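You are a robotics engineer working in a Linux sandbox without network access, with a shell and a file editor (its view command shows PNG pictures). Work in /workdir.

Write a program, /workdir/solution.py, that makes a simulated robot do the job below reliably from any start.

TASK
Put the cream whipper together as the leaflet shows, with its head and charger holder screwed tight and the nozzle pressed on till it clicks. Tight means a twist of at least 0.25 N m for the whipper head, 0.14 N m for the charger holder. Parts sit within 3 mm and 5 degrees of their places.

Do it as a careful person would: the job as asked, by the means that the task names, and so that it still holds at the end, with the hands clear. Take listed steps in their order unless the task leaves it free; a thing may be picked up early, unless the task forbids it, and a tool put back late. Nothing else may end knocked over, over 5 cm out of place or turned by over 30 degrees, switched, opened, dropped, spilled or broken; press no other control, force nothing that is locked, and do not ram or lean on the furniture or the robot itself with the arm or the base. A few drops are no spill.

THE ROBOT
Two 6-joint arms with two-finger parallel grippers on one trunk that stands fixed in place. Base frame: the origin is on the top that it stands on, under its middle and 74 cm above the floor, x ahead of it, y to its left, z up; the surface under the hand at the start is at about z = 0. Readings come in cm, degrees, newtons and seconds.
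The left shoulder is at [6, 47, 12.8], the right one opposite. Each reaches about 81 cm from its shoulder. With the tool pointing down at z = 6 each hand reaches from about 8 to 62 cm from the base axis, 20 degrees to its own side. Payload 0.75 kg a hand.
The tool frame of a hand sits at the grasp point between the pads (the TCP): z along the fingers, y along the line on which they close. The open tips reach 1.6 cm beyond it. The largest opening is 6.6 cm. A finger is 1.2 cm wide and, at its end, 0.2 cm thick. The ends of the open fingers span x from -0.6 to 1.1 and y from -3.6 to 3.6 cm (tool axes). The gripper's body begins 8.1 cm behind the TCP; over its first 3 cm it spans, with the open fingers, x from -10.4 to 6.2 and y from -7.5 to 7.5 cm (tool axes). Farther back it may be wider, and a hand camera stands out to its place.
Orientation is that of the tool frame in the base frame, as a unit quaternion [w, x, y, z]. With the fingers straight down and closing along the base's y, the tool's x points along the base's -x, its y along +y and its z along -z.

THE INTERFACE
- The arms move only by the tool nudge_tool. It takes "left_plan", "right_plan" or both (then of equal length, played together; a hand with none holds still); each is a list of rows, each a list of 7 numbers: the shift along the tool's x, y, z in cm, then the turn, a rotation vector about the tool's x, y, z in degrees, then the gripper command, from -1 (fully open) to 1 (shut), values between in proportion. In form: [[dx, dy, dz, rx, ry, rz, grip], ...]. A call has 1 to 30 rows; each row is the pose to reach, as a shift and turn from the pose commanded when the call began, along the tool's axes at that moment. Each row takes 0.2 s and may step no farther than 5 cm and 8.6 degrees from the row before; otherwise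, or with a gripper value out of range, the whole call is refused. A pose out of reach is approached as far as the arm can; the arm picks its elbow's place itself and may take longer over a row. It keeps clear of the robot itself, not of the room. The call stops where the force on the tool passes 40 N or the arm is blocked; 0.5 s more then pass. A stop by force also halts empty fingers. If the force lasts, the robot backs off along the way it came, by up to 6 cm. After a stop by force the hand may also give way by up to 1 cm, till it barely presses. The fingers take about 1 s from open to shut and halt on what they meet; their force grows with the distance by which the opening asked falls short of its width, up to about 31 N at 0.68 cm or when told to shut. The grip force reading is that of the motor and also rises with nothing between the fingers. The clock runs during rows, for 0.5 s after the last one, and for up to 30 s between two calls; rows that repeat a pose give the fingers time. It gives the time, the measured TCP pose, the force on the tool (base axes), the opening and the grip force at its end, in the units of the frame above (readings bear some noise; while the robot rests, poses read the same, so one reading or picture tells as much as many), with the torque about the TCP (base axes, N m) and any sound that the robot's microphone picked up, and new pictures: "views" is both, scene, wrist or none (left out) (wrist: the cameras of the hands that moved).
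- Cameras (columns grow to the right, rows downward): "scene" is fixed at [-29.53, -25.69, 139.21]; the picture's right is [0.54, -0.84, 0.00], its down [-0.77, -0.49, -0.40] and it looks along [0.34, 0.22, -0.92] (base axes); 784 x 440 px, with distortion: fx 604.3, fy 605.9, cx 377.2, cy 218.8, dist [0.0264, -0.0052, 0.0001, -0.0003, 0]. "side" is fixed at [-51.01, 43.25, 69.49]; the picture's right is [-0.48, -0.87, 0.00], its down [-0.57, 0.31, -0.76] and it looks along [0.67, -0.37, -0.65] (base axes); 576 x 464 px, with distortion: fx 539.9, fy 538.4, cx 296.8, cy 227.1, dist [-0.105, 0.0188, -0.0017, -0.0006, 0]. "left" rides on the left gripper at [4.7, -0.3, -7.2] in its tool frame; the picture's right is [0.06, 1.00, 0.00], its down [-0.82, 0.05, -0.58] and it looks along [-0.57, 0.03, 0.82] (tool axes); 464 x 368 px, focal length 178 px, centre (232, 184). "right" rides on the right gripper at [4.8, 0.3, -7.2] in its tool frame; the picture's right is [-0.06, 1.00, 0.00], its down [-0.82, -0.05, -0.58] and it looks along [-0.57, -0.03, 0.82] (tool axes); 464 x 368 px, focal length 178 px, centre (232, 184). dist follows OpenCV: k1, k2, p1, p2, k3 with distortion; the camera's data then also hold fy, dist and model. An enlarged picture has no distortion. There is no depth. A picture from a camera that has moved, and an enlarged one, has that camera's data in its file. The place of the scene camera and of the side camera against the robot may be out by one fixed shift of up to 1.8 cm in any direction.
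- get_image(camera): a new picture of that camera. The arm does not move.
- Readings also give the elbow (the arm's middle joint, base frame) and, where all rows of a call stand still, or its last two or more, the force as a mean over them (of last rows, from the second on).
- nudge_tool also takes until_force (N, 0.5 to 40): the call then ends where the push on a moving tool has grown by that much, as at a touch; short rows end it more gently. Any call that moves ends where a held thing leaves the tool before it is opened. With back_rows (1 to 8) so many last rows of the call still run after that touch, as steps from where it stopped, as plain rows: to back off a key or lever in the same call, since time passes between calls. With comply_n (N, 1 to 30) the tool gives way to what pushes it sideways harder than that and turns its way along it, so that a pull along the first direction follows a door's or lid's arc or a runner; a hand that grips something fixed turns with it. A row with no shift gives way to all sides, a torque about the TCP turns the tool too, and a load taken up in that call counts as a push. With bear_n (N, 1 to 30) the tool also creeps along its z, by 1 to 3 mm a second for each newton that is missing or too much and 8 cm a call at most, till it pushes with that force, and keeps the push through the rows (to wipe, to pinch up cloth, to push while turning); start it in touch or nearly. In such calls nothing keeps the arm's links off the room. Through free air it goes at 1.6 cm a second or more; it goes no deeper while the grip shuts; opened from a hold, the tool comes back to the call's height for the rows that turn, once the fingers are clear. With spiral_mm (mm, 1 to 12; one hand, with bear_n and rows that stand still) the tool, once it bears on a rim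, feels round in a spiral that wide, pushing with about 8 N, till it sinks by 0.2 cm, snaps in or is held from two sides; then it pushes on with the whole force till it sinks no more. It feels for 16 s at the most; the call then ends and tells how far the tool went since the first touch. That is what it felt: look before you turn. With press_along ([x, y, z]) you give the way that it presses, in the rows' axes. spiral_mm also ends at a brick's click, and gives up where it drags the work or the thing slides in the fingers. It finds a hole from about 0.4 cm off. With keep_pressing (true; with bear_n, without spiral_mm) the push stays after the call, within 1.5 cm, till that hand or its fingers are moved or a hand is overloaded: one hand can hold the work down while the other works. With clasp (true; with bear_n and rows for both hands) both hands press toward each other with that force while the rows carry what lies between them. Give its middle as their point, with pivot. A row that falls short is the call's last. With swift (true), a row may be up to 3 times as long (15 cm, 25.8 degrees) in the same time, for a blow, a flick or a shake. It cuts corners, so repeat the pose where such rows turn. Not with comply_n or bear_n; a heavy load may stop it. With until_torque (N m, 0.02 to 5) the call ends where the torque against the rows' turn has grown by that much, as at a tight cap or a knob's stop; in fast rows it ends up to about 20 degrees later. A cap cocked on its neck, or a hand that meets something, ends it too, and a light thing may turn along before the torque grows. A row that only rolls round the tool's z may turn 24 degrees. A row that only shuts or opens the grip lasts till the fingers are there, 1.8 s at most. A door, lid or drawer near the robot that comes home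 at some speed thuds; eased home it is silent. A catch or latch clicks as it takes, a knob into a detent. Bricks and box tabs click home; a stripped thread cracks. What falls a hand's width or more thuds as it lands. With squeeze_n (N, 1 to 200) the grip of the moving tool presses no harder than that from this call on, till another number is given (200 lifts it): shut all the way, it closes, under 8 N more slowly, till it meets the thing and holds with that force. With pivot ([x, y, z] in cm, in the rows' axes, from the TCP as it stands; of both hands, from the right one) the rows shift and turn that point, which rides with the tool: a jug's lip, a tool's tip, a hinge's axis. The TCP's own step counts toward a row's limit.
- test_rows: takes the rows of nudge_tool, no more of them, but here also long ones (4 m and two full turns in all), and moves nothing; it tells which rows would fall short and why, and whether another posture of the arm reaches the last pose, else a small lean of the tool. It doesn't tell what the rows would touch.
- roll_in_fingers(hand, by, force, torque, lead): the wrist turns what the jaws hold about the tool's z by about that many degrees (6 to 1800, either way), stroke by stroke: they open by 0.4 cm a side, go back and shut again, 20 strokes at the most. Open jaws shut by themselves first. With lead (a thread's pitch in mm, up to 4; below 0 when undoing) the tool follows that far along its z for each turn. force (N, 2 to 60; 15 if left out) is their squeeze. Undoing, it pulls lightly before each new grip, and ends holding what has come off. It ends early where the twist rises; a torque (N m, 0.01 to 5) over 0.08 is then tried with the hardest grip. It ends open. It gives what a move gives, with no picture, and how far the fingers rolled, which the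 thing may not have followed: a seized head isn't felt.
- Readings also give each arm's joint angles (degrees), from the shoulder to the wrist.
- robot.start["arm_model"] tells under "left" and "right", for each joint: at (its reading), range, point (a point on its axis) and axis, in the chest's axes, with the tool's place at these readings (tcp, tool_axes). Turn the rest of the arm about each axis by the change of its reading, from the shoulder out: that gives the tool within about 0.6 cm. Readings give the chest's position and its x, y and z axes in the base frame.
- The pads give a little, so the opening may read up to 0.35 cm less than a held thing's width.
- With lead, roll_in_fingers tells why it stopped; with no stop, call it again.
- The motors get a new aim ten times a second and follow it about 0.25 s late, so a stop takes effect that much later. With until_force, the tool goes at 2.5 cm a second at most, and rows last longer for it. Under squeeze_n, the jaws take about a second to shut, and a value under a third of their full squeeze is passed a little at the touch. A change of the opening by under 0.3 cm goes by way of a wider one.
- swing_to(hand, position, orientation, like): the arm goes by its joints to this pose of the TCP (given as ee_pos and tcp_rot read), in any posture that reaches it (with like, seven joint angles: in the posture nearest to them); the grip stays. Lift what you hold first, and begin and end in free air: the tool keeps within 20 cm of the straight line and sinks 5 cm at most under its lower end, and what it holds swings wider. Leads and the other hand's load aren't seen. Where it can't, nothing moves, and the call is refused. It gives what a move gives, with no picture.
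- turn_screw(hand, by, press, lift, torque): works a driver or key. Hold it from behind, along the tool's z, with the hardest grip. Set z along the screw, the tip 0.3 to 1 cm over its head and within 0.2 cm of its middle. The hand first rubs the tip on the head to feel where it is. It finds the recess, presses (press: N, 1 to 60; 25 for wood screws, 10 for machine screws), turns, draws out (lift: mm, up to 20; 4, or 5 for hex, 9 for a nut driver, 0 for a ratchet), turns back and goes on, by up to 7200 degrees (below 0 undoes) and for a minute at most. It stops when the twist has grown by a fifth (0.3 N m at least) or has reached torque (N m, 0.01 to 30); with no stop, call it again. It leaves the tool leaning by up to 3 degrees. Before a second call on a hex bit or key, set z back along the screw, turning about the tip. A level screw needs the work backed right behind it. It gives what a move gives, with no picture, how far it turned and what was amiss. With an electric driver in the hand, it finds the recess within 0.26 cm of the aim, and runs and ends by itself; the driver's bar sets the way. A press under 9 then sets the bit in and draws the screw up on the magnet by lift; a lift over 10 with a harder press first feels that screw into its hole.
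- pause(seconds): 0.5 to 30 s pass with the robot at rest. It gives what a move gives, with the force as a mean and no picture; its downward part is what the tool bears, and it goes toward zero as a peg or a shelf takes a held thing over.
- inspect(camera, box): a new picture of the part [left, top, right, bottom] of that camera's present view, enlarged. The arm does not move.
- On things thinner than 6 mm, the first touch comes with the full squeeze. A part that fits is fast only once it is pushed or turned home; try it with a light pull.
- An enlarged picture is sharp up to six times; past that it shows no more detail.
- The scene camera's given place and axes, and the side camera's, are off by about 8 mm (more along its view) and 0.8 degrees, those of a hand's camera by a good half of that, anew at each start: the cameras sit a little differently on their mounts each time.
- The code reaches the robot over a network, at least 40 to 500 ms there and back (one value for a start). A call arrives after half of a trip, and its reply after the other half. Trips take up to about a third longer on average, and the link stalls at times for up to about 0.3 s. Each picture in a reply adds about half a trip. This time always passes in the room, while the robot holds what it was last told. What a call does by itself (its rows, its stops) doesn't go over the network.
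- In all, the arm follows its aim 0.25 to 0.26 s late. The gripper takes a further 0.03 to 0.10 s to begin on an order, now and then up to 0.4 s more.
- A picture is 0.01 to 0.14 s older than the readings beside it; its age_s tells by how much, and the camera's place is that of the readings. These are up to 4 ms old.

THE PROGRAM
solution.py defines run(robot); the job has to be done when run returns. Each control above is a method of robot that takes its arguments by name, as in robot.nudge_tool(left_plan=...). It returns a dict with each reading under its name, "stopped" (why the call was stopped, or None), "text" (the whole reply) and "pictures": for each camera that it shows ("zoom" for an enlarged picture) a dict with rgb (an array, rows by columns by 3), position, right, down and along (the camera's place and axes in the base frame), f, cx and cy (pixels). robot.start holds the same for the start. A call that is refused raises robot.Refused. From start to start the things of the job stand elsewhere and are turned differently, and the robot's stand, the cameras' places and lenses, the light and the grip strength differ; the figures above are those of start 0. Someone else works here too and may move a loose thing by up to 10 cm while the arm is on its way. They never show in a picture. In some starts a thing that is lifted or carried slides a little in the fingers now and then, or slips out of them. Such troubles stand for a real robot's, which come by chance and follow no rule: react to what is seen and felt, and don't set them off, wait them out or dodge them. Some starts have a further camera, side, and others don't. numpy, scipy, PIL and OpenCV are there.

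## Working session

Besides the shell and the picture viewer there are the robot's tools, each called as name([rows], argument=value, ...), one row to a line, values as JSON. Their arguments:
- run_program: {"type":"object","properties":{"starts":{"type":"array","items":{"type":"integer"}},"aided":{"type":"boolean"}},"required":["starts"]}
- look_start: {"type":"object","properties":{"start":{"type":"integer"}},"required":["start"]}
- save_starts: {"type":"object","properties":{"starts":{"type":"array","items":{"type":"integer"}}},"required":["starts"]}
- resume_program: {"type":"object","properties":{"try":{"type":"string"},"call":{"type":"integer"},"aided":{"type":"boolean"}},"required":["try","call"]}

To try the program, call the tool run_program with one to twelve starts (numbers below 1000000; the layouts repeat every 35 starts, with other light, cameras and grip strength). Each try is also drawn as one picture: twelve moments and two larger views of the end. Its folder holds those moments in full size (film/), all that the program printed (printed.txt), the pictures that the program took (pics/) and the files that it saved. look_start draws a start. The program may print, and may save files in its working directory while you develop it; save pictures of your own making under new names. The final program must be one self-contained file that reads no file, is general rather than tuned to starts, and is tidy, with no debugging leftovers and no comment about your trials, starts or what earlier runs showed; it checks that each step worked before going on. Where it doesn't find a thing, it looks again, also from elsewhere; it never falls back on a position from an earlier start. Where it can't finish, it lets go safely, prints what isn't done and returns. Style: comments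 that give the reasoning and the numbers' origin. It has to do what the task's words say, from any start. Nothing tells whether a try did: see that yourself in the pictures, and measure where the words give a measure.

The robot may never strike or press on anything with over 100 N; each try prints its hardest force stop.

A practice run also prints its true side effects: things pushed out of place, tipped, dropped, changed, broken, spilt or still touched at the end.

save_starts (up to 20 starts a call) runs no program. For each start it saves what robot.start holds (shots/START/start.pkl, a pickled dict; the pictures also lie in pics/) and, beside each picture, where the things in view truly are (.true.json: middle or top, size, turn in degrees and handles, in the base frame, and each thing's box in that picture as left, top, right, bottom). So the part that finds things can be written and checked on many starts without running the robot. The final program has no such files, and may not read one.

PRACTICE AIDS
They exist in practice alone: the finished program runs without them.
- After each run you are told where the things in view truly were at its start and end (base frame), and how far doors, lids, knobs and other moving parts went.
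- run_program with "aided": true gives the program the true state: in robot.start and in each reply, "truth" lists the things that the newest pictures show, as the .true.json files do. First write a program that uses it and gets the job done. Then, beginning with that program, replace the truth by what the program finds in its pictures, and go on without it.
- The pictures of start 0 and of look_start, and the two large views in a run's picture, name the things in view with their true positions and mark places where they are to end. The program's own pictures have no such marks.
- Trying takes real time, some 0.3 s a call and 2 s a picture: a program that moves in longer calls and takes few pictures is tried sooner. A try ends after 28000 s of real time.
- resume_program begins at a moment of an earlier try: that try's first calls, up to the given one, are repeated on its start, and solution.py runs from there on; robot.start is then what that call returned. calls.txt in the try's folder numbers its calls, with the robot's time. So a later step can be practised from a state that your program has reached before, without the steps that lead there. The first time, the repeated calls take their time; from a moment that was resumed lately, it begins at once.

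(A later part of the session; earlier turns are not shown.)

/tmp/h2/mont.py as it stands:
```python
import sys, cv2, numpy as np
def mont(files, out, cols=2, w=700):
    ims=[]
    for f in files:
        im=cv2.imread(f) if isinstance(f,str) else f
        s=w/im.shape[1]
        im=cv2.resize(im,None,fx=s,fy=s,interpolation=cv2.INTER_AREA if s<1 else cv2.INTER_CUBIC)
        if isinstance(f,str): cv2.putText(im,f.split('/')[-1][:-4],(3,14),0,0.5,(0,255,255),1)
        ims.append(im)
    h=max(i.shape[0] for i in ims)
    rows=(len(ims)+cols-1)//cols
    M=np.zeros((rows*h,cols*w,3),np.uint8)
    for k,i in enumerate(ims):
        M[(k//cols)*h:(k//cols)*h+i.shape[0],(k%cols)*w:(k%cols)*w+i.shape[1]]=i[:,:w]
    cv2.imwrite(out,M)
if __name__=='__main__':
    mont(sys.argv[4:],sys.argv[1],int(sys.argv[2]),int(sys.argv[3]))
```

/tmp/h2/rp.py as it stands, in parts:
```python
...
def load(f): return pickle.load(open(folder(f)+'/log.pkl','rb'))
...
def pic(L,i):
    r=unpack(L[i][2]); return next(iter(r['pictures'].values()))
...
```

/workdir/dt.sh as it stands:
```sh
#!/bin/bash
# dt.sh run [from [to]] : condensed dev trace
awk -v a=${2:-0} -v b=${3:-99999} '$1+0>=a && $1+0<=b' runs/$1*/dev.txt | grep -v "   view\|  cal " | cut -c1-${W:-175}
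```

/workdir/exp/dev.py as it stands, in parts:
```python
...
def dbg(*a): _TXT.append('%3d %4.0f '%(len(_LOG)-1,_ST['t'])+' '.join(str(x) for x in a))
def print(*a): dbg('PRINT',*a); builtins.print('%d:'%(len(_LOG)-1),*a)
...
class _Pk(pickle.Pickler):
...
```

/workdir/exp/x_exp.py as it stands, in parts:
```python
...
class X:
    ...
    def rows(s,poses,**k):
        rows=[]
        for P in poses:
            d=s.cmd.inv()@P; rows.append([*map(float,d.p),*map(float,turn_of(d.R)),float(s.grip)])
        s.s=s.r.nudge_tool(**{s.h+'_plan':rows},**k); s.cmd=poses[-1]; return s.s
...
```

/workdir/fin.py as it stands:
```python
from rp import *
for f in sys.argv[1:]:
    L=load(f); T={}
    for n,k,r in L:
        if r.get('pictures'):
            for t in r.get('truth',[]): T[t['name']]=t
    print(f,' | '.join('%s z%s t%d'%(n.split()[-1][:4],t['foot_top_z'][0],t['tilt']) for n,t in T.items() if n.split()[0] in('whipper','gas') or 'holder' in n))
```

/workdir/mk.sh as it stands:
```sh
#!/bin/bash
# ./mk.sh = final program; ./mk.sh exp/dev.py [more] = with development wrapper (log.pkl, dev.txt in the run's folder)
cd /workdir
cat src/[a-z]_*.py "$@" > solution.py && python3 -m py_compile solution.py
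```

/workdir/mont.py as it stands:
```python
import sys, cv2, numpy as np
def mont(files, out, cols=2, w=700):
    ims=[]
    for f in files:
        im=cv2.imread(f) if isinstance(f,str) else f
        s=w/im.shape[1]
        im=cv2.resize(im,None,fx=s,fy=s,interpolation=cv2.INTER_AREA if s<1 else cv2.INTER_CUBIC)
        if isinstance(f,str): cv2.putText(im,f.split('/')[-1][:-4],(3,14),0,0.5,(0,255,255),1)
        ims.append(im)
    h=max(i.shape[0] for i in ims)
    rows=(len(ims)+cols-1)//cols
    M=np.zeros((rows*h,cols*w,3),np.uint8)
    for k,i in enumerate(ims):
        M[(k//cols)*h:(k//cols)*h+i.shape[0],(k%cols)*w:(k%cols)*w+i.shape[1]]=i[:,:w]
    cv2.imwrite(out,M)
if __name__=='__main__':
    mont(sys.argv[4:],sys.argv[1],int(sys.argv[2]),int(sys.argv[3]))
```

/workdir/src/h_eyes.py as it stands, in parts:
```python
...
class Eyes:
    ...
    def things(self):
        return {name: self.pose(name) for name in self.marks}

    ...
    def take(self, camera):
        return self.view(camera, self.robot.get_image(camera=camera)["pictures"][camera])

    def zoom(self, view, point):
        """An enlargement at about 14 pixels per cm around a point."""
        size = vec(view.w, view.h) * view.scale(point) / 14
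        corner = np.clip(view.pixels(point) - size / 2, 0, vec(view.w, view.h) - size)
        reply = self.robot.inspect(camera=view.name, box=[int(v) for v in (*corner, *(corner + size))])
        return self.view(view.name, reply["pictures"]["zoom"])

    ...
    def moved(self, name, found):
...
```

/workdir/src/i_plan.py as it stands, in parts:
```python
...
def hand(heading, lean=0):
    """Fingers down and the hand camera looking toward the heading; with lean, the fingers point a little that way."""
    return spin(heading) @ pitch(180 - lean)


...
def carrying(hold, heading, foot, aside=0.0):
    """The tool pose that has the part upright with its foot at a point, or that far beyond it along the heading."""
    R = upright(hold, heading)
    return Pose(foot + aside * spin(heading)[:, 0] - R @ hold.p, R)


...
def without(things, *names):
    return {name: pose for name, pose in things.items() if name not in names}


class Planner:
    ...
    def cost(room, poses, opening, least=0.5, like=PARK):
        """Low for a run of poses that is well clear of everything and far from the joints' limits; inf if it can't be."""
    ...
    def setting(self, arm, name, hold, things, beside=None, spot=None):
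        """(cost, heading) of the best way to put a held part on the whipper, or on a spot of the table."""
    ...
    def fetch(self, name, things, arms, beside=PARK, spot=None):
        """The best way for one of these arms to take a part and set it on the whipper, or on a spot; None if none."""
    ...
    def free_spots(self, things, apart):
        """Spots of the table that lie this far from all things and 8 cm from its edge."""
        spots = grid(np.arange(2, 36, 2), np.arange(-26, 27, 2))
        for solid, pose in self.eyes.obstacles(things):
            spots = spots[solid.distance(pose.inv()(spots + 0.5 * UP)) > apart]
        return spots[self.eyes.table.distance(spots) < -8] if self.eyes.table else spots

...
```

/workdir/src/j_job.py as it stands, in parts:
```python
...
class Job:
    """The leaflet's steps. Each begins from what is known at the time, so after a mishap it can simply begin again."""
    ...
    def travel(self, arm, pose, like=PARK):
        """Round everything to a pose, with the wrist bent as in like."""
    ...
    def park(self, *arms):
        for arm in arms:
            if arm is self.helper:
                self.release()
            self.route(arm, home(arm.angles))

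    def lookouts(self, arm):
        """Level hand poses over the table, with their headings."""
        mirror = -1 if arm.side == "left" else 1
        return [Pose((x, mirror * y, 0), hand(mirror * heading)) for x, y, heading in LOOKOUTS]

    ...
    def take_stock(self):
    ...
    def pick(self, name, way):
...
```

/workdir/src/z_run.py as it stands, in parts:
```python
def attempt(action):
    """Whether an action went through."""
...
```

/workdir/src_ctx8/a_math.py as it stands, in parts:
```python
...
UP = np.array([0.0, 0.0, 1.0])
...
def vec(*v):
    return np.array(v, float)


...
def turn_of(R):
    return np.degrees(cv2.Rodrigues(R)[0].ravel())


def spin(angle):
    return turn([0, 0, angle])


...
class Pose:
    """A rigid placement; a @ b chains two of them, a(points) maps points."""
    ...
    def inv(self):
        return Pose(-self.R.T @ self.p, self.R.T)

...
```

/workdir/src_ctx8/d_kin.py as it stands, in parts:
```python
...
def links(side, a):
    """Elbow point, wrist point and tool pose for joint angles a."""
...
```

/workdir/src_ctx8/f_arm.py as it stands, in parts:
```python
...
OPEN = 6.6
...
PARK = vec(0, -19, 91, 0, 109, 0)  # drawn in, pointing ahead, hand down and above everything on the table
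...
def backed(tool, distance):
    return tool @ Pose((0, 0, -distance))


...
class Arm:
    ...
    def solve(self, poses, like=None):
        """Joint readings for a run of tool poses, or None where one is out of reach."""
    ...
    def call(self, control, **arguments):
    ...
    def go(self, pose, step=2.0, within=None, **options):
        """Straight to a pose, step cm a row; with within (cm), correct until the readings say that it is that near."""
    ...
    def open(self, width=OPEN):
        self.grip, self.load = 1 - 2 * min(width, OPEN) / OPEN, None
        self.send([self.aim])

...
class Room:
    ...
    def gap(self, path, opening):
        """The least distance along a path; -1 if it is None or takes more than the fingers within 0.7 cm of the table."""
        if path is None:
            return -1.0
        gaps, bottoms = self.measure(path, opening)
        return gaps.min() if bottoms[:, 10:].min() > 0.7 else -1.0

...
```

run_program(starts=[13,15,16,0,11,19], aided=true)

```text
start 13: the program ran to its end; ended at 982 s after 492 calls; force stops 0; side effects: none; picture: runs/030_start13/film.png
truly, at the start (base frame, cm): whipper bottle middle [1.9, -16.3, 6.7], turned -83.0 degrees; whipper gasket middle [18.0, -15.2, 0.6], turned -39.0 degrees; gas charger middle [23.1, -28.6, 3.3], turned -3.0 degrees; whipper head middle [14.8, 20.6, 2.2], turned -73.0 degrees; charger holder middle [4.4, -9.3, 3.6], turned -56.0 degrees; whipper nozzle middle [13.5, -7.6, 2.2], turned -97.0 degrees
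truly, at the end (base frame, cm): whipper bottle middle [19.9, -2.6, 6.7], turned -94.0 degrees; whipper gasket middle [19.9, -2.6, 13.4], turned -98.0 degrees; gas charger middle [19.4, -3.9, 18.1], turned 26.0 degrees; whipper head middle [20.5, -2.8, 14.1], turned -109.0 degrees; charger holder middle [19.4, -3.9, 18.7], turned -61.0 degrees; whipper nozzle middle [20.5, -0.9, 17.2], turned -70.0 degrees
5: the holder has moved by 1.0 cm
44: the right arm builds the whipper at [20. -2.]
484: the nozzle leans by 0.7 degrees
492: the whipper is together
cpu 90 calls 493 time 982

start 15: the program ran to its end; ended at 940 s after 490 calls; force stops 0; side effects: none; picture: runs/030_start15/film.png
truly, at the start (base frame, cm): whipper bottle middle [20.2, 11.9, 6.7], turned -98.0 degrees; whipper gasket middle [9.6, 16.2, 0.6], turned 137.0 degrees; gas charger middle [8.7, 6.1, 3.3], turned -72.0 degrees; whipper head middle [18.3, -7.2, 2.2], turned -66.0 degrees; charger holder middle [4.2, -10.0, 3.6], turned -177.0 degrees; whipper nozzle middle [29.0, -2.1, 2.2], turned 174.0 degrees; charger block middle [19.0, 30.0, 1.6], turned -84.0 degrees; leaflet middle [46.6, 10.0, 13.3], turned -91.0 degrees; espresso cup middle [51.0, 41.0, 2.8], turned -90.0 degrees
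truly, at the end (base frame, cm): whipper bottle middle [28.7, 20.0, 6.7], turned -84.0 degrees; gas charger middle [30.1, 20.1, 18.1], turned -37.0 degrees; whipper head middle [28.7, 20.7, 14.1], turned 3.0 degrees; charger holder middle [30.1, 20.1, 18.7], turned 68.0 degrees; whipper nozzle middle [27.0, 19.9, 17.1], turned -141.0 degrees; espresso cup middle [51.0, 41.0, 2.8], turned -90.0 degrees; charger block middle [19.0, 30.0, 1.6], turned -84.0 degrees
39: the left arm builds the whipper at [30. 20.]
97: the head has moved by 1.3 cm
241: the charger has slid by 1.4 cm and swivelled by 1 degrees in the fingers
482: the nozzle leans by 0.8 degrees
490: the whipper is together
cpu 81 calls 491 time 940

start 16: the program ran to its end; ended at 1166 s after 567 calls; force stops 0; side effects: none; picture: runs/030_start16/film.png
truly, at the start (base frame, cm): whipper bottle middle [6.5, -10.0, 6.7], turned -140.0 degrees; whipper gasket middle [29.0, -5.2, 0.6], turned -42.0 degrees; gas charger middle [18.9, 5.1, 3.3], turned 126.0 degrees; whipper head middle [18.6, -19.8, 2.2], turned 108.0 degrees; charger holder middle [20.3, -9.6, 3.6], turned -119.0 degrees; whipper nozzle middle [9.5, 1.0, 2.2], turned 90.0 degrees
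truly, at the end (base frame, cm): whipper bottle middle [25.4, 24.5, 6.7], turned 93.0 degrees; whipper gasket middle [25.4, 24.4, 13.4], turned -4.0 degrees; gas charger middle [24.0, 24.7, 18.1], turned 155.0 degrees; whipper head middle [25.2, 23.8, 14.1], turned 170.0 degrees; charger holder middle [24.0, 24.7, 18.7], turned -97.0 degrees; whipper nozzle middle [27.1, 24.1, 17.1], turned 106.0 degrees
49: the left arm builds the whipper at [26. 24.]
560: the nozzle leans by 0.8 degrees
567: the whipper is together
cpu 96 calls 568 time 1166

start 0: the program ran to its end; ended at 1061 s after 555 calls; force stops 0; side effects: none; picture: runs/030_start0/film.png
truly, at the start (base frame, cm): whipper bottle middle [8.6, 9.9, 6.7], turned 1.0 degrees; whipper gasket middle [-3.2, 28.9, 0.6], turned -168.0 degrees; gas charger middle [18.4, 30.9, 3.3], turned 87.0 degrees; whipper head middle [-0.8, -19.5, 2.2], turned -41.0 degrees; charger holder middle [9.8, -3.1, 3.6], turned -84.0 degrees; whipper nozzle middle [-9.5, -0.7, 2.2], turned -45.0 degrees; espresso cup middle [46.0, 36.0, 2.8], turned -90.0 degrees; charger block middle [14.0, 25.0, 1.6], turned -84.0 degrees
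truly, at the end (base frame, cm): whipper bottle middle [5.0, 26.2, 6.7], turned -2.0 degrees; whipper gasket middle [5.0, 26.2, 13.4], turned -98.0 degrees; gas charger middle [6.0, 25.3, 18.1], turned -19.0 degrees; whipper head middle [5.5, 26.7, 14.1], turned -44.0 degrees; charger holder middle [6.0, 25.3, 18.7], turned -124.0 degrees; whipper nozzle middle [3.8, 27.4, 17.1], turned -43.0 degrees; espresso cup middle [46.0, 36.0, 2.8], turned -90.0 degrees; charger block middle [14.0, 25.0, 1.6], turned -84.0 degrees
45: the left arm builds the whipper at [ 6. 26.]
103: the right arm stopped (stopped in row 10 (right hand): the held thing left the tool; the commanded pose is now the measured one)
546: the nozzle leans by 1.3 degrees
555: the whipper is together
cpu 103 calls 556 time 1061

start 11: the program ran to its end; ended at 992 s after 472 calls; force stops 0; side effects: none; picture: runs/030_start11/film.png
truly, at the start (base frame, cm): whipper bottle middle [3.5, -31.0, 6.7], turned 95.0 degrees; whipper gasket middle [19.5, -18.8, 0.6], turned 109.0 degrees; gas charger middle [8.3, -5.9, 3.3], turned -79.0 degrees; whipper head middle [-2.0, -13.2, 2.2], turned -174.0 degrees; charger holder middle [23.4, -35.2, 3.6], turned 98.0 degrees; whipper nozzle middle [18.0, -3.1, 2.2], turned 156.0 degrees; leaflet middle [41.2, -9.0, 13.3], turned -95.0 degrees; espresso cup middle [51.0, 21.0, 2.8], turned -90.0 degrees
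truly, at the end (base frame, cm): whipper bottle middle [10.3, -26.3, 6.7], turned 66.0 degrees; whipper gasket middle [10.3, -26.3, 13.4], turned 124.0 degrees; gas charger middle [10.9, -27.4, 18.1], turned -110.0 degrees; whipper head middle [10.8, -25.9, 14.1], turned -60.0 degrees; charger holder middle [10.9, -27.4, 18.7], turned 133.0 degrees; whipper nozzle middle [9.3, -24.7, 17.1], turned -161.0 degrees
42: the right arm builds the whipper at [ 10. -26.]
464: the nozzle leans by 4.4 degrees
472: the whipper is together
cpu 73 calls 473 time 992

start 19: the program ran to its end; ended at 850 s after 471 calls; force stops 0; side effects: none; picture: runs/030_start19/film.png
truly, at the start (base frame, cm): whipper bottle middle [23.7, -16.0, 6.7], turned 8.0 degrees; whipper gasket middle [27.5, -25.3, 0.6], turned -169.0 degrees; gas charger middle [6.9, -15.5, 3.3], turned -106.0 degrees; whipper head middle [34.5, -13.7, 2.2], turned -51.0 degrees; charger holder middle [26.6, 2.3, 3.6], turned -175.0 degrees; whipper nozzle middle [3.0, 7.4, 2.2], turned 106.0 degrees; charger block middle [11.0, -30.0, 1.6], turned 96.0 degrees
truly, at the end (base frame, cm): whipper bottle middle [23.8, -16.7, 6.7], turned 7.0 degrees; whipper gasket middle [23.7, -16.8, 13.4], turned -82.0 degrees; gas charger middle [24.8, -17.6, 18.1], turned 146.0 degrees; whipper head middle [24.2, -16.3, 14.1], turned -43.0 degrees; charger holder middle [24.8, -17.7, 18.7], turned -168.0 degrees; whipper nozzle middle [22.5, -15.5, 17.1], turned 47.0 degrees; charger block middle [11.0, -30.0, 1.6], turned 96.0 degrees
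4: the holder has moved by 1.2 cm
17: the right arm builds the whipper at [ 24. -16.]
463: the nozzle leans by 3.2 degrees
471: the whipper is together
cpu 84 calls 472 time 850
```

```bash
cd /workdir; python3 fin.py 030_start{13,15,16,0,11,19}; for s in 11 19; do grep -A30 ">> mount .* nozzle" runs/030_start$s/dev.txt | cut -c1-170; done; ./dt.sh 030_start0 85 125; grep -h stroke runs/030_*/dev.txt | grep -v ">>" | awk 'length>95' | cut -c1-170
```

```text
030_start13 bott z0.0 t0 | gask z12.8 t0 | char z14.9 t0 | head z11.9 t0 | hold z15.1 t0 | nozz z14.9 t2
030_start15 bott z0.0 t0 | gask z12.8 t0 | char z14.9 t0 | head z11.9 t0 | hold z15.1 t0 | nozz z14.9 t1
030_start16 bott z0.0 t0 | gask z12.8 t0 | char z14.9 t0 | head z11.9 t0 | hold z15.1 t0 | nozz z14.9 t1
030_start0 bott z0.0 t0 | gask z12.8 t0 | char z14.9 t0 | head z11.9 t0 | hold z15.1 t0 | nozz z14.9 t1
030_start11 bott z0.0 t0 | gask z12.8 t0 | char z14.9 t0 | head z11.9 t0 | hold z15.1 t0 | nozz z14.9 t2
030_start19 bott z0.0 t0 | gask z12.8 t0 | char z14.9 t0 | head z11.9 t0 | hold z15.1 t0 | nozz z14.9 t1
439  920 >> mount right nozzle
440  928   TRUE nozzle in right moved [ 0.31 -0.06  0.14] tilt 2
442  934   hand nozzle 0.51/0.38 pinch [ 0.31 -0.01  1.3 ] axis [ 0. -0. -1.] w 1.34 err [-0.19  0.17  0.1 ] tilt 1.2/1
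442  934   view right hea:0.64[-0.17  0.16]y0 hol:0.78[-0.12  0.14] 
444  936   hand nozzle 0.53/0.41 pinch [ 0.31 -0.01  1.29] axis [ 0. -0. -1.] w 1.34 err [-0.1   0.18  0.08] tilt 0.7/1
444  936   view right hea:0.66[-0.18  0.17]y-0 hol:0.71[-0.12  0.15] 
444  936   sight head 0.66 [-0.19  0.17]y-0 fit-mark [-0.    0.   -0.17] tilt 0.2 true z [11.9, 16.3]
445  939   TRUE nozzle in right moved [0.18 0.11 0.07] tilt 0
456  953 >> press right 
457  954   press 4 [-0.07  0.03 -0.2 ] [-0.07  0.02  0.12] [-3.0, -3.8, 7.8]
458  956   press 6 [-0.08 -0.01 -0.2 ] [ 0.39 -0.1   0.23] [0.1, 7.3, 9.9]
459  957 REPLY ['heard: snap']
459  957   press 8 [-0.07  0.06 -0.54] [-0.63 -0.05  0.25] [-2.5, -1.2, 5.4]
460  958   press 8 [-0.05  0.01 -0.54] [0.28 0.23 0.52] [-1.2, 6.0, 11.4]
464  963   view right hea:0.56[-0.17  0.15]y-0 hol:0.72[-0.12  0.14] noz:0.58[-0.26  0.28] TILT2 
464  963 PRINT the nozzle leans by 4.4 degrees
464  963   short -0.03
466  975 >> release
472  992 PRINT the whipper is together
442  797 >> mount right nozzle
443  805   TRUE nozzle in right moved [-0.14 -0.57  0.08] tilt 1
445  809   hand nozzle 0.59/0.51 pinch [ 0.28 -0.03  1.35] axis [-0.01 -0.   -1.  ] w 1.42 err [-0.06 -0.43 -0.11] tilt 1.0/1
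445  809   view right blo:0.78[-0.15 -0.29] hea:0.62[-0.01 -0.49]y-1 hol:0.81[-0.05 -0.51] 
447  810   hand nozzle 0.62/0.52 pinch [ 0.28 -0.03  1.33] axis [-0.01 -0.   -1.  ] w 1.42 err [-0.06 -0.4  -0.11] tilt 0.1/0
447  810   view right blo:0.80[-0.15 -0.29] hea:0.67[-0.03 -0.5 ]y-1 hol:0.81[-0.05 -0.52] 
447  810   sight head 0.67 [-0.05 -0.51]y-1 fit-mark [ 0.    0.   -0.21] tilt 0.2 true z [11.9, 16.3]
455  819 >> press right 
456  820   press 4 [ 0.07  0.07 -0.14] [ 0.21 -0.15  0.1 ] [4.6, 7.8, 5.3]
457  821   TRUE charger at [ 24.7 -17.7  18.2] moved [-0.1 -0.5  0.1] tilt 0
457  821   press 6 [-0.01  0.01 -0.13] [ 0.28 -0.3   0.21] [5.5, 10.8, 9.6]
458  822   press 8 [-0.03 -0.01 -0.17] [ 0.28 -0.31  0.  ] [2.4, 5.0, 10.3]
459  823 REPLY ['heard: snap']
459  823   TRUE nozzle in right moved [ 0.17 -0.14  0.06] tilt 1
459  823   press 10 [-0.05  0.05 -0.65] [-0.51 -0.12  0.28] [1.9, 5.6, 12.1]
463  826   view right blo:0.78[-0.15 -0.3 ] hea:0.56[-0.02 -0.42]y-1 hol:0.80[-0.05 -0.44] noz:0.66[-0.05 -0.45] 
463  826 PRINT the nozzle leans by 3.2 degrees
463  826   short -0.14
465  836 >> release
471  850 PRINT the whipper is together
 85  202   sight head 0.62 [0.18 0.22]y-1 fit-mark [ 0.04  0.31 -0.48] tilt 0.1 true z [0.0, 4.4]
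 88  206   sight head 0.58 [0.21 0.19]y-1 fit-mark [ 0.02  0.09 -0.31] tilt 0.1 true z [0.0, 4.4]
 99  218   hand head 0.43/0.43 pinch [0.46 0.01 1.47] axis [-0. -0. -1.] w 5.73 err [ 0.37  0.24 -0.09] tilt 0.2/0
101  220   hand head 0.49/0.49 pinch [0.45 0.02 1.47] axis [ 0. -0. -1.] w 5.73 err [ 0.29  0.19 -0.06] tilt 0.7/0
102  222 >> put right [16.  6.  0.]
103  226 REPLY ['heard: thud', 'stopped in row 10 (right hand): the held thing left the tool; the commanded pose is now the measured one']
103  226   TRUE head in right moved [14.45 -9.62 22.85] tilt 0
103  226 PRINT the right arm stopped (stopped in row 10 (right hand): the held thing left the tool; the commanded pose is now the measured one)
103  226 >> regroup
105  229 ADVANCE ('head', 'on')
105  229 >> seek head gasket
108  240 ADVANCE ('head', 'on')
108  240 >> pick head right lean 0 cost 2.6
113  257   sight head 0.67 [0.15 0.08]y-1 fit-mark [ 0.    0.08 -0.36] tilt 0.1 true z [0.0, 4.4]
116  260   sight head 0.71 [0.12 0.05]y-1 fit-mark [-0.02  0.1  -0.26] tilt 0.0 true z [0.0, 4.4]
121  267   hand head 0.38/0.35 pinch [0.39 0.01 1.32] axis [ 0.01 -0.   -1.  ] w 5.67 err [ 0.11  0.08 -0.04] tilt 0.4/0
123  269   hand head 0.44/0.41 pinch [0.37 0.02 1.35] axis [ 0.02 -0.   -1.  ] w 5.67 err [ 0.12  0.01 -0.12] tilt 1.4/1
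124  272 >> put right [20. -4.  0.]
125  279   TRUE head in right moved [-0.3  -0.31  0.09] tilt 1
503  952   stroke 1091 0.05 [ 0.    0.    0.    0.02  0.03 -0.02  0.03  0.02  0.06  0.07  0.12  0.17  0.16  0.2   0.21  0.22  0.23] 2.78 2.78
392  815   stroke 1092 0.05 [ 0.    0.01  0.01 -0.01 -0.01 -0.01 -0.01  0.08  0.11  0.09  0.11  0.16  0.16  0.16  0.2   0.25] 2.78 2.78
394  768   stroke 1078 0.05 [ 0.   -0.01 -0.03  0.04  0.09  0.1   0.14  0.17  0.18  0.18  0.2   0.22] 2.76 2.76
410  792   stroke 1092 0.05 [ 0.    0.03  0.    0.01 -0.02  0.03  0.01  0.06  0.07  0.08  0.12  0.16  0.15  0.21  0.2   0.22  0.21  0.22] 2.77 2.77
270  586   stroke 1086 0.05 [ 0.    0.04 -0.05 -0.04  0.06  0.04  0.01 -0.01  0.08 -0.03] 5.73 5.73
300  638   stroke 1105 0.05 [ 0.    0.04 -0.02  0.02  0.21  0.2   0.25  0.22  0.34  0.42] 5.66 5.66
200  363   stroke 1085 0.05 [ 0.    0.08 -0.01  0.    0.03  0.12  0.24  0.28  0.3   0.4 ] 5.72 5.72
```

View /workdir/runs/030_start11/film.png

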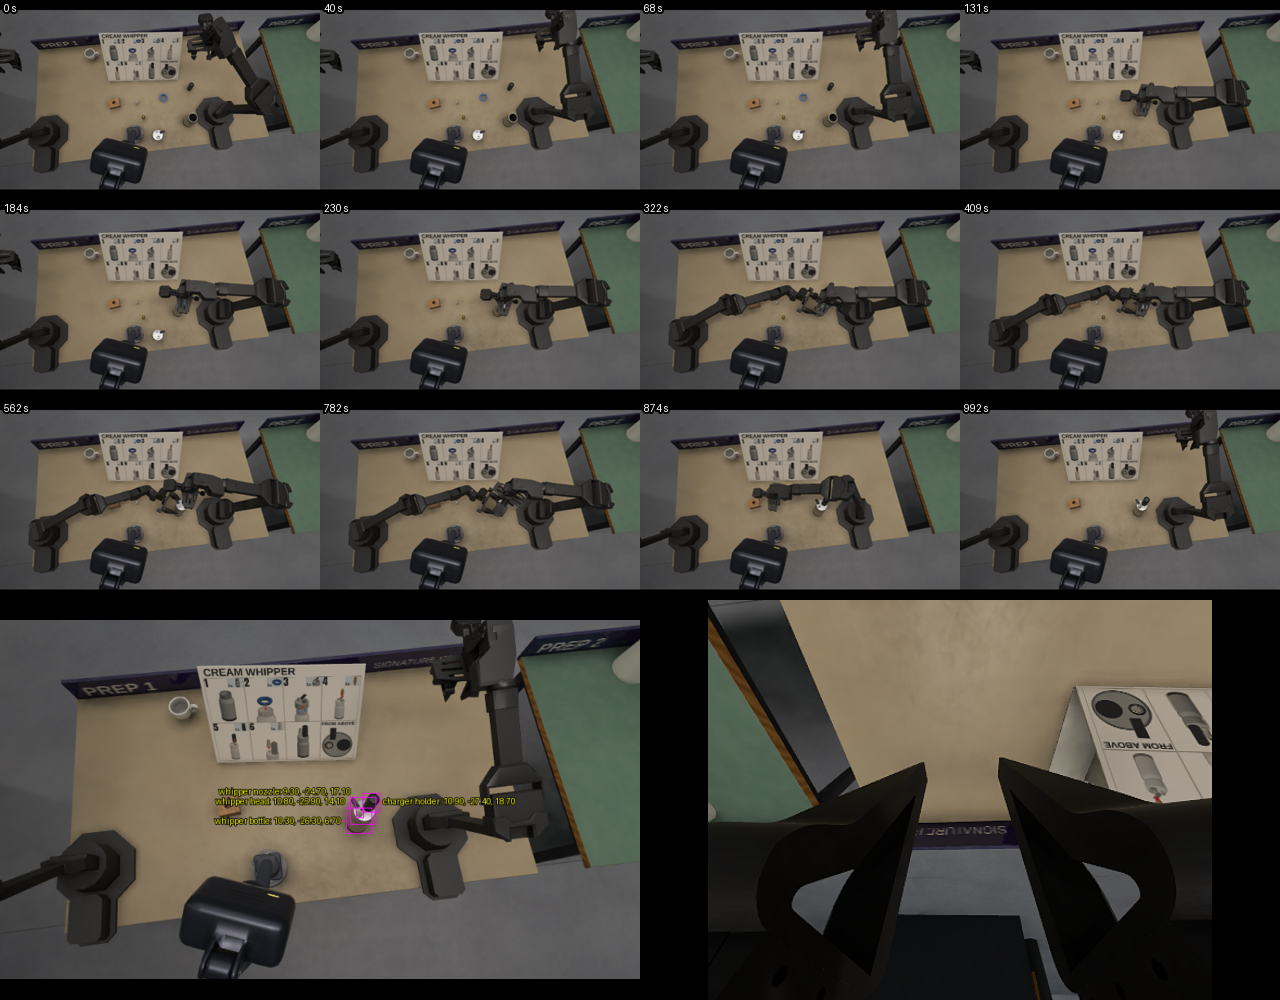

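```bash
cd /workdir && cat > exp/drop.py <<'E'

def _run(robot):
    job=Job(robot); job.take_stock(); E,P=job.eyes,job.plan; rng=np.random.default_rng(int(abs(E.pose('bottle').p[0])*100))
    def one(name):
        T=E.things(); rest=without(T,name)
        sp=P.free_spots(rest,6); sp=sp[rng.permutation(len(sp))]
        for spot in sp[:12]:
            way=P.fetch(name,T,job.arms.values(),spot=spot)
            if way: break
        job.pick(name,way); arm=way.arm
        c,h=P.setting(arm,name,arm.hold,E.things(),spot=spot)
        job.travel(arm,carrying(arm.hold,h,spot+15*UP))
        d=spin(rng.uniform(0,360))[:,0]
        a=arm.tool
        arm.go(a.moved(-2*d))
        path=arm.solve([a.moved(k*1.5*d) for k in range(-1,4)]); rows=[]; st=links(arm.side,arm.aim)[2].inv()
        for i,q in enumerate(path):
            m=st@links(arm.side,q)[2]; rows.append([*m.p.tolist(),*turn_of(m.R).tolist(),1. if i<1 else -1.])
        arm.aim=path[-1]; arm.grip=-1; arm.load=None
        arm.call('nudge_tool',**{arm.side+'_plan':rows}); arm.call('pause',seconds=3)
        job.park(arm); E.take('scene'); t=_T.get(name)
        print('DROP',name,'at',spot[:2],'->',t and (t['centre'],t['tilt'],t['yaw']))
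        if t: E.upset[name]=Pose(vec(*t['centre'][:2],0))
    for name in ('nozzle','charger','holder','gasket','head'):
        try: one(name)
        except Exception as e: print('ERR',name,repr(e)); attempt(job.regroup)
    job.park(*job.arms.values())
    for cam in E.fixed:
        v=E.take(cam); TT=dict(_T)
        for n in ('nozzle','charger','holder'):
            if n in TT: E.zoom(v,vec(*TT[n]['centre']))
    v=E.take('scene'); TT=dict(_T)
    for n,t in TT.items(): print('END',n,t['centre'],t['tilt'])
    for arm in job.arms.values():
        for lo in job.lookouts(arm)[:3]:
            room=P.room(arm,E.things()); pose=lo.moved(24*UP)
            if room.gap(arm.solve([pose],PARK),OPEN)>3: job.travel(arm,pose); E.take(arm.side)
        for n in ('nozzle','charger','holder'):
            if n in TT:
                for k in range(8):
                    pose=backed(Pose(vec(*TT[n]['centre']),hand(rng.uniform(0,360),45)),15)
                    if P.cost(P.room(arm,E.things()),[pose],OPEN,2)<9:
                        if attempt(lambda:job.travel(arm,pose)): E.take(arm.side)
                        break
        job.park(arm)
    dbg('CK'); 
    lf=E.leaflet
    if lf: lf.view=lf.outline=None
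    _Pk(open('ck%03d.pkl'%(len(_LOG)-1),'wb')).dump(job)
E
./mk.sh exp/dev.py exp/drop.py
```

```text
(no output)
```

run_program(starts=[36,38,42,44,50,54], aided=true)

```text
start 36: the program ran to its end; ended at 470 s after 197 calls; force stops 0; side effects: none; picture: runs/031_start36/film.png
truly, at the start (base frame, cm): whipper bottle middle [9.1, 13.2, 6.7], turned -127.0 degrees; whipper gasket middle [13.4, -3.0, 0.6], turned 26.0 degrees; gas charger middle [19.2, -25.2, 3.3], turned -78.0 degrees; whipper head middle [24.2, 10.1, 2.2], turned 123.0 degrees; charger holder middle [29.5, 23.5, 3.6], turned -65.0 degrees; whipper nozzle middle [6.9, -15.6, 2.2], turned -89.0 degrees; charger block middle [6.0, -25.0, 1.6], turned 96.0 degrees
truly, at the end (base frame, cm): whipper bottle middle [9.1, 13.2, 6.7], turned -127.0 degrees; whipper gasket middle [25.9, 19.8, 0.6], turned 56.0 degrees; gas charger middle [5.6, 22.8, 3.3], turned -142.0 degrees; whipper head middle [24.7, -4.2, 2.2], turned -162.0 degrees; charger holder middle [14.7, 13.9, 1.5], turned -30.0 degrees; whipper nozzle middle [26.3, -18.3, 2.2], turned -118.0 degrees; charger block middle [6.0, -25.0, 1.6], turned 96.0 degrees
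38: DROP nozzle at [ 24. -18.] -> ([26.3, -18.3, 2.2], 0, -118.0)
76: DROP charger at [ 4. 22.] -> ([5.6, 22.8, 3.3], 0, -142.0)
98: DROP holder at [18. 18.] -> ([14.7, 13.9, 1.5], 90, -30.0)
134: DROP gasket at [26. 22.] -> ([25.9, 19.8, 0.6], 0, 56.0)
159: DROP head at [26. -2.] -> ([24.7, -4.2, 2.2], 0, -162.0)
169: END bottle [9.1, 13.2, 6.7] 0
169: END gasket [25.9, 19.8, 0.6] 0
169: END charger [5.6, 22.8, 3.3] 0
169: END head [24.7, -4.2, 2.2] 0
169: END holder [14.7, 13.9, 1.5] 90
169: END nozzle [26.3, -18.3, 2.2] 0
cpu 37 calls 198 time 470

start 38: the program ran to its end; ended at 396 s after 180 calls; force stops 0; side effects: none; picture: runs/031_start38/film.png
truly, at the start (base frame, cm): whipper bottle middle [10.3, -1.8, 6.7], turned -49.0 degrees; whipper gasket middle [8.4, 11.9, 0.6], turned 21.0 degrees; gas charger middle [-0.2, 14.6, 3.3], turned -25.0 degrees; whipper head middle [17.0, -13.0, 2.2], turned -11.0 degrees; charger holder middle [27.5, -17.5, 3.6], turned 114.0 degrees; whipper nozzle middle [4.2, -14.7, 2.2], turned 99.0 degrees; leaflet middle [43.7, -5.7, 13.3], turned -88.0 degrees; charger block middle [19.0, 20.0, 1.6], turned -84.0 degrees; espresso cup middle [51.0, 31.0, 2.8], turned -90.0 degrees
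truly, at the end (base frame, cm): whipper bottle middle [10.3, -1.8, 6.7], turned -49.0 degrees; whipper gasket middle [10.0, -17.9, 0.6], turned 30.0 degrees; gas charger middle [24.6, 4.7, 3.3], turned -24.0 degrees; whipper head middle [9.0, 5.5, 3.7], turned -83.0 degrees; charger holder middle [12.8, 6.5, 1.5], turned -119.0 degrees; whipper nozzle middle [23.7, -22.9, 0.8], turned 74.0 degrees; espresso cup middle [51.0, 31.0, 2.8], turned -90.0 degrees; charger block middle [19.0, 20.0, 1.6], turned -84.0 degrees
40: DROP nozzle at [  8. -16.] -> ([23.7, -22.9, 0.8], 92, 74.0)
65: DROP charger at [24.  6.] -> ([24.6, 4.7, 3.3], 0, -24.0)
83: ERR holder TypeError("'NoneType' object is not iterable")
121: DROP gasket at [  8. -18.] -> ([10.0, -17.9, 0.6], 0, 30.0)
147: DROP head at [ 2. 18.] -> ([9.0, 5.5, 3.7], 33, -83.0)
157: END bottle [10.3, -1.8, 6.7] 0
157: END gasket [10.0, -17.9, 0.6] 0
157: END charger [24.6, 4.7, 3.3] 0
157: END head [9.0, 5.5, 3.7] 33
157: END holder [12.8, 6.5, 1.5] 90
157: END nozzle [23.7, -22.9, 0.8] 92
157: END block [19.0, 20.0, 1.6] 0
cpu 40 calls 181 time 396

start 42: the program ran to its end; ended at 365 s after 170 calls; force stops 0; side effects: none; picture: runs/031_start42/film.png
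truly, at the start (base frame, cm): whipper bottle middle [7.5, 10.6, 6.7], turned 117.0 degrees; whipper gasket middle [13.6, -18.2, 0.6], turned -114.0 degrees; gas charger middle [4.7, -20.1, 3.3], turned -105.0 degrees; whipper head middle [13.3, -1.3, 2.2], turned -66.0 degrees; charger holder middle [22.0, 19.9, 3.6], turned -66.0 degrees; whipper nozzle middle [6.7, 28.2, 2.2], turned -31.0 degrees
truly, at the end (base frame, cm): whipper bottle middle [7.5, 10.6, 6.7], turned 117.0 degrees; whipper gasket middle [17.5, -17.8, 0.6], turned -109.0 degrees; gas charger middle [7.4, -21.1, 3.3], turned -92.0 degrees; whipper head middle [11.8, -10.6, 2.2], turned -81.0 degrees; charger holder middle [3.9, 18.3, 1.5], turned 137.0 degrees; whipper nozzle middle [-5.6, 30.8, 0.8], turned 55.0 degrees
38: DROP nozzle at [10. 20.] -> ([-5.6, 30.8, 0.8], 93, 55.0)
63: DROP charger at [  6. -22.] -> ([7.4, -21.1, 3.3], 0, -92.0)
87: DROP holder at [ 2. 18.] -> ([3.9, 18.3, 1.5], 90, 137.0)
109: DROP gasket at [ 18. -20.] -> ([17.5, -17.8, 0.6], 0, -109.0)
136: DROP head at [ 10. -12.] -> ([11.8, -10.6, 2.2], 0, -81.0)
145: END bottle [7.5, 10.6, 6.7] 0
145: END gasket [17.5, -17.8, 0.6] 0
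145: END charger [7.4, -21.1, 3.3] 0
145: END head [11.8, -10.6, 2.2] 0
145: END holder [3.9, 18.3, 1.5] 90
145: END nozzle [-5.6, 30.8, 0.8] 93
cpu 35 calls 171 time 365

start 44: the program ran to its end; ended at 359 s after 151 calls; force stops 0; side effects: none; picture: runs/031_start44/film.png
truly, at the start (base frame, cm): whipper bottle middle [10.6, -11.9, 6.7], turned -111.0 degrees; whipper gasket middle [19.7, -0.5, 0.6], turned -106.0 degrees; gas charger middle [24.1, 6.1, 3.3], turned 127.0 degrees; whipper head middle [8.2, 20.7, 2.2], turned -77.0 degrees; charger holder middle [20.4, 17.5, 3.6], turned -70.0 degrees; whipper nozzle middle [-1.6, 11.5, 2.2], turned -71.0 degrees; charger block middle [1.0, -20.0, 1.6], turned 96.0 degrees
truly, at the end (base frame, cm): whipper bottle middle [10.6, -11.9, 6.7], turned -111.0 degrees; whipper gasket middle [18.8, -13.0, 0.6], turned -32.0 degrees; gas charger middle [25.9, 4.6, 0.9], turned 48.0 degrees; whipper head middle [8.9, 23.8, 2.2], turned -32.0 degrees; charger holder middle [22.4, 9.6, 1.5], turned -69.0 degrees; whipper nozzle middle [13.2, 13.7, 0.8], turned 66.0 degrees
37: ERR nozzle Mishap("a pose is out of the left arm's reach")
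43: the charger has moved by 2.8 cm
43: ERR charger Mishap('the charger has to be taken another way')
72: DROP holder at [20. 10.] -> ([22.4, 9.6, 1.5], 90, -69.0)
95: DROP gasket at [ 22. -12.] -> ([18.8, -13.0, 0.6], 180, -32.0)
117: DROP head at [10. 22.] -> ([8.9, 23.8, 2.2], 0, -32.0)
126: END bottle [10.6, -11.9, 6.7] 0
126: END gasket [18.8, -13.0, 0.6] 180
126: END charger [25.9, 4.6, 0.9] 91
126: END head [8.9, 23.8, 2.2] 0
126: END holder [22.4, 9.6, 1.5] 90
126: END nozzle [13.2, 13.7, 0.8] 92
cpu 32 calls 152 time 359

start 50: the program ran to its end; ended at 358 s after 154 calls; force stops 0; side effects: none; picture: runs/031_start50/film.png
truly, at the start (base frame, cm): whipper bottle middle [20.2, 11.9, 6.7], turned -98.0 degrees; whipper gasket middle [9.6, 16.2, 0.6], turned 137.0 degrees; gas charger middle [8.7, 6.1, 3.3], turned -72.0 degrees; whipper head middle [18.3, -7.2, 2.2], turned -66.0 degrees; charger holder middle [4.2, -10.0, 3.6], turned -177.0 degrees; whipper nozzle middle [29.0, -2.1, 2.2], turned 174.0 degrees; charger block middle [19.0, 30.0, 1.6], turned -84.0 degrees; espresso cup middle [51.0, 41.0, 2.8], turned -90.0 degrees; leaflet middle [46.6, 10.0, 13.3], turned -91.0 degrees
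truly, at the end (base frame, cm): whipper bottle middle [20.2, 11.9, 6.7], turned -98.0 degrees; whipper gasket middle [28.3, 20.5, 0.6], turned 171.0 degrees; gas charger middle [7.1, 7.8, 0.9], turned -137.0 degrees; whipper head middle [26.6, -5.7, 2.2], turned -47.0 degrees; charger holder middle [7.2, -3.3, 1.5], turned -47.0 degrees; whipper nozzle middle [25.8, 0.5, 0.8], turned -32.0 degrees; charger block middle [19.0, 30.0, 1.6], turned -84.0 degrees; espresso cup middle [51.0, 41.0, 2.8], turned -90.0 degrees
40: ERR nozzle TypeError("'NoneType' object is not iterable")
46: ERR charger Mishap('the charger does not show where it should')
66: ERR holder Mishap("a pose is out of the right arm's reach")
75: the nozzle has gone from its place
94: DROP gasket at [30. 22.] -> ([28.3, 20.5, 0.6], 0, 171.0)
118: DROP head at [28. -8.] -> ([26.6, -5.7, 2.2], 0, -47.0)
127: END bottle [20.2, 11.9, 6.7] 0
127: END gasket [28.3, 20.5, 0.6] 0
127: END charger [7.1, 7.8, 0.9] 91
127: END head [26.6, -5.7, 2.2] 0
127: END holder [7.2, -3.3, 1.5] 90
127: END nozzle [25.8, 0.5, 0.8] 92
127: END block [19.0, 30.0, 1.6] 0
cpu 40 calls 155 time 358

start 54: the program ran to its end; ended at 414 s after 193 calls; force stops 0; side effects: none; picture: runs/031_start54/film.png
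truly, at the start (base frame, cm): whipper bottle middle [23.7, -16.1, 6.7], turned 8.0 degrees; whipper gasket middle [27.5, -25.3, 0.6], turned -169.0 degrees; gas charger middle [6.9, -15.5, 3.3], turned -106.0 degrees; whipper head middle [34.5, -13.8, 2.2], turned -51.0 degrees; charger holder middle [26.6, 2.3, 3.6], turned -175.0 degrees; whipper nozzle middle [3.0, 7.4, 2.2], turned 106.0 degrees; charger block middle [11.0, -30.0, 1.6], turned 96.0 degrees
truly, at the end (base frame, cm): whipper bottle middle [23.7, -16.1, 6.7], turned 8.0 degrees; whipper gasket middle [23.7, 10.0, 0.6], turned -157.0 degrees; gas charger middle [33.9, 20.8, 0.9], turned -19.0 degrees; whipper head middle [31.5, -21.0, 2.2], turned -48.0 degrees; charger holder middle [3.2, -18.2, 1.5], turned -108.0 degrees; whipper nozzle middle [34.4, 2.5, 0.8], turned -91.0 degrees; charger block middle [11.0, -30.0, 1.6], turned 96.0 degrees
6: the block has moved by 1.5 cm
17: the nozzle has gone from its place
48: DROP nozzle at [22. 12.] -> ([34.4, 2.5, 0.8], 93, -91.0)
70: ERR charger Mishap("a pose is out of the right arm's reach")
109: DROP holder at [  2. -18.] -> ([3.2, -18.2, 1.5], 90, -108.0)
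133: DROP gasket at [22. 10.] -> ([23.7, 10.0, 0.6], 0, -157.0)
145: ERR head Mishap('the head does not show where it should')
160: END bottle [23.7, -16.1, 6.7] 0
160: END gasket [23.7, 10.0, 0.6] 0
160: END charger [33.9, 20.8, 0.9] 91
160: END head [31.5, -21.0, 2.2] 0
160: END holder [3.2, -18.2, 1.5] 90
160: END nozzle [34.4, 2.5, 0.8] 93
160: END block [11.0, -30.0, 1.6] 0
cpu 43 calls 194 time 414
```

```bash
cd /workdir && cat > t53.py <<'E'
from rp import *
ims=[]
for s in (38,44,50,54):
    L=load(f'031_start{s}')
    z=[i for i,(n,k,r) in enumerate(L) if n=='inspect'][-6:]
    z=[i for i in z if i>len(L)-45][:3]
    h=[i for i,(n,k,r) in enumerate(L) if n=='get_image' and i>z[-1]+1][-3:]
    for i in z[:3]+h[-2:]:
        im=np.clip(pic(L,i)['rgb'][...,::-1]*1.2,0,255).astype('u1').copy(); cv2.putText(im,f'{s} {i}',(3,22),0,.8,(0,255,255),2); ims.append(im)
    print(s,[ (t['name'][-7:],t['centre'],t['yaw'],t['size']) for t in L[z[0]][2]['truth'] if t['tilt']>80][:2])
mont(ims,'v/m.png',5,320)
E
python3 t53.py
```

```text
38 [(' holder', [12.8, 6.5, 1.5], -119.0, [2.9, 2.9, 7.2]), (' nozzle', [23.7, -22.9, 0.8], 74.0, [1.8, 1.7, 4.4])]
44 [(' gasket', [18.8, -13.0, 0.6], -32.0, [4.7, 4.7, 1.1]), ('charger', [25.9, 4.6, 0.9], 48.0, [1.8, 1.8, 6.5])]
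50 [('charger', [7.1, 7.8, 0.9], -137.0, [1.8, 1.8, 6.5]), (' holder', [7.2, -3.3, 1.5], -47.0, [2.9, 2.9, 7.2])]
54 [('charger', [33.9, 20.8, 0.9], -19.0, [1.8, 1.8, 6.5]), (' holder', [3.2, -18.2, 1.5], -108.0, [2.9, 2.9, 7.2])]
```

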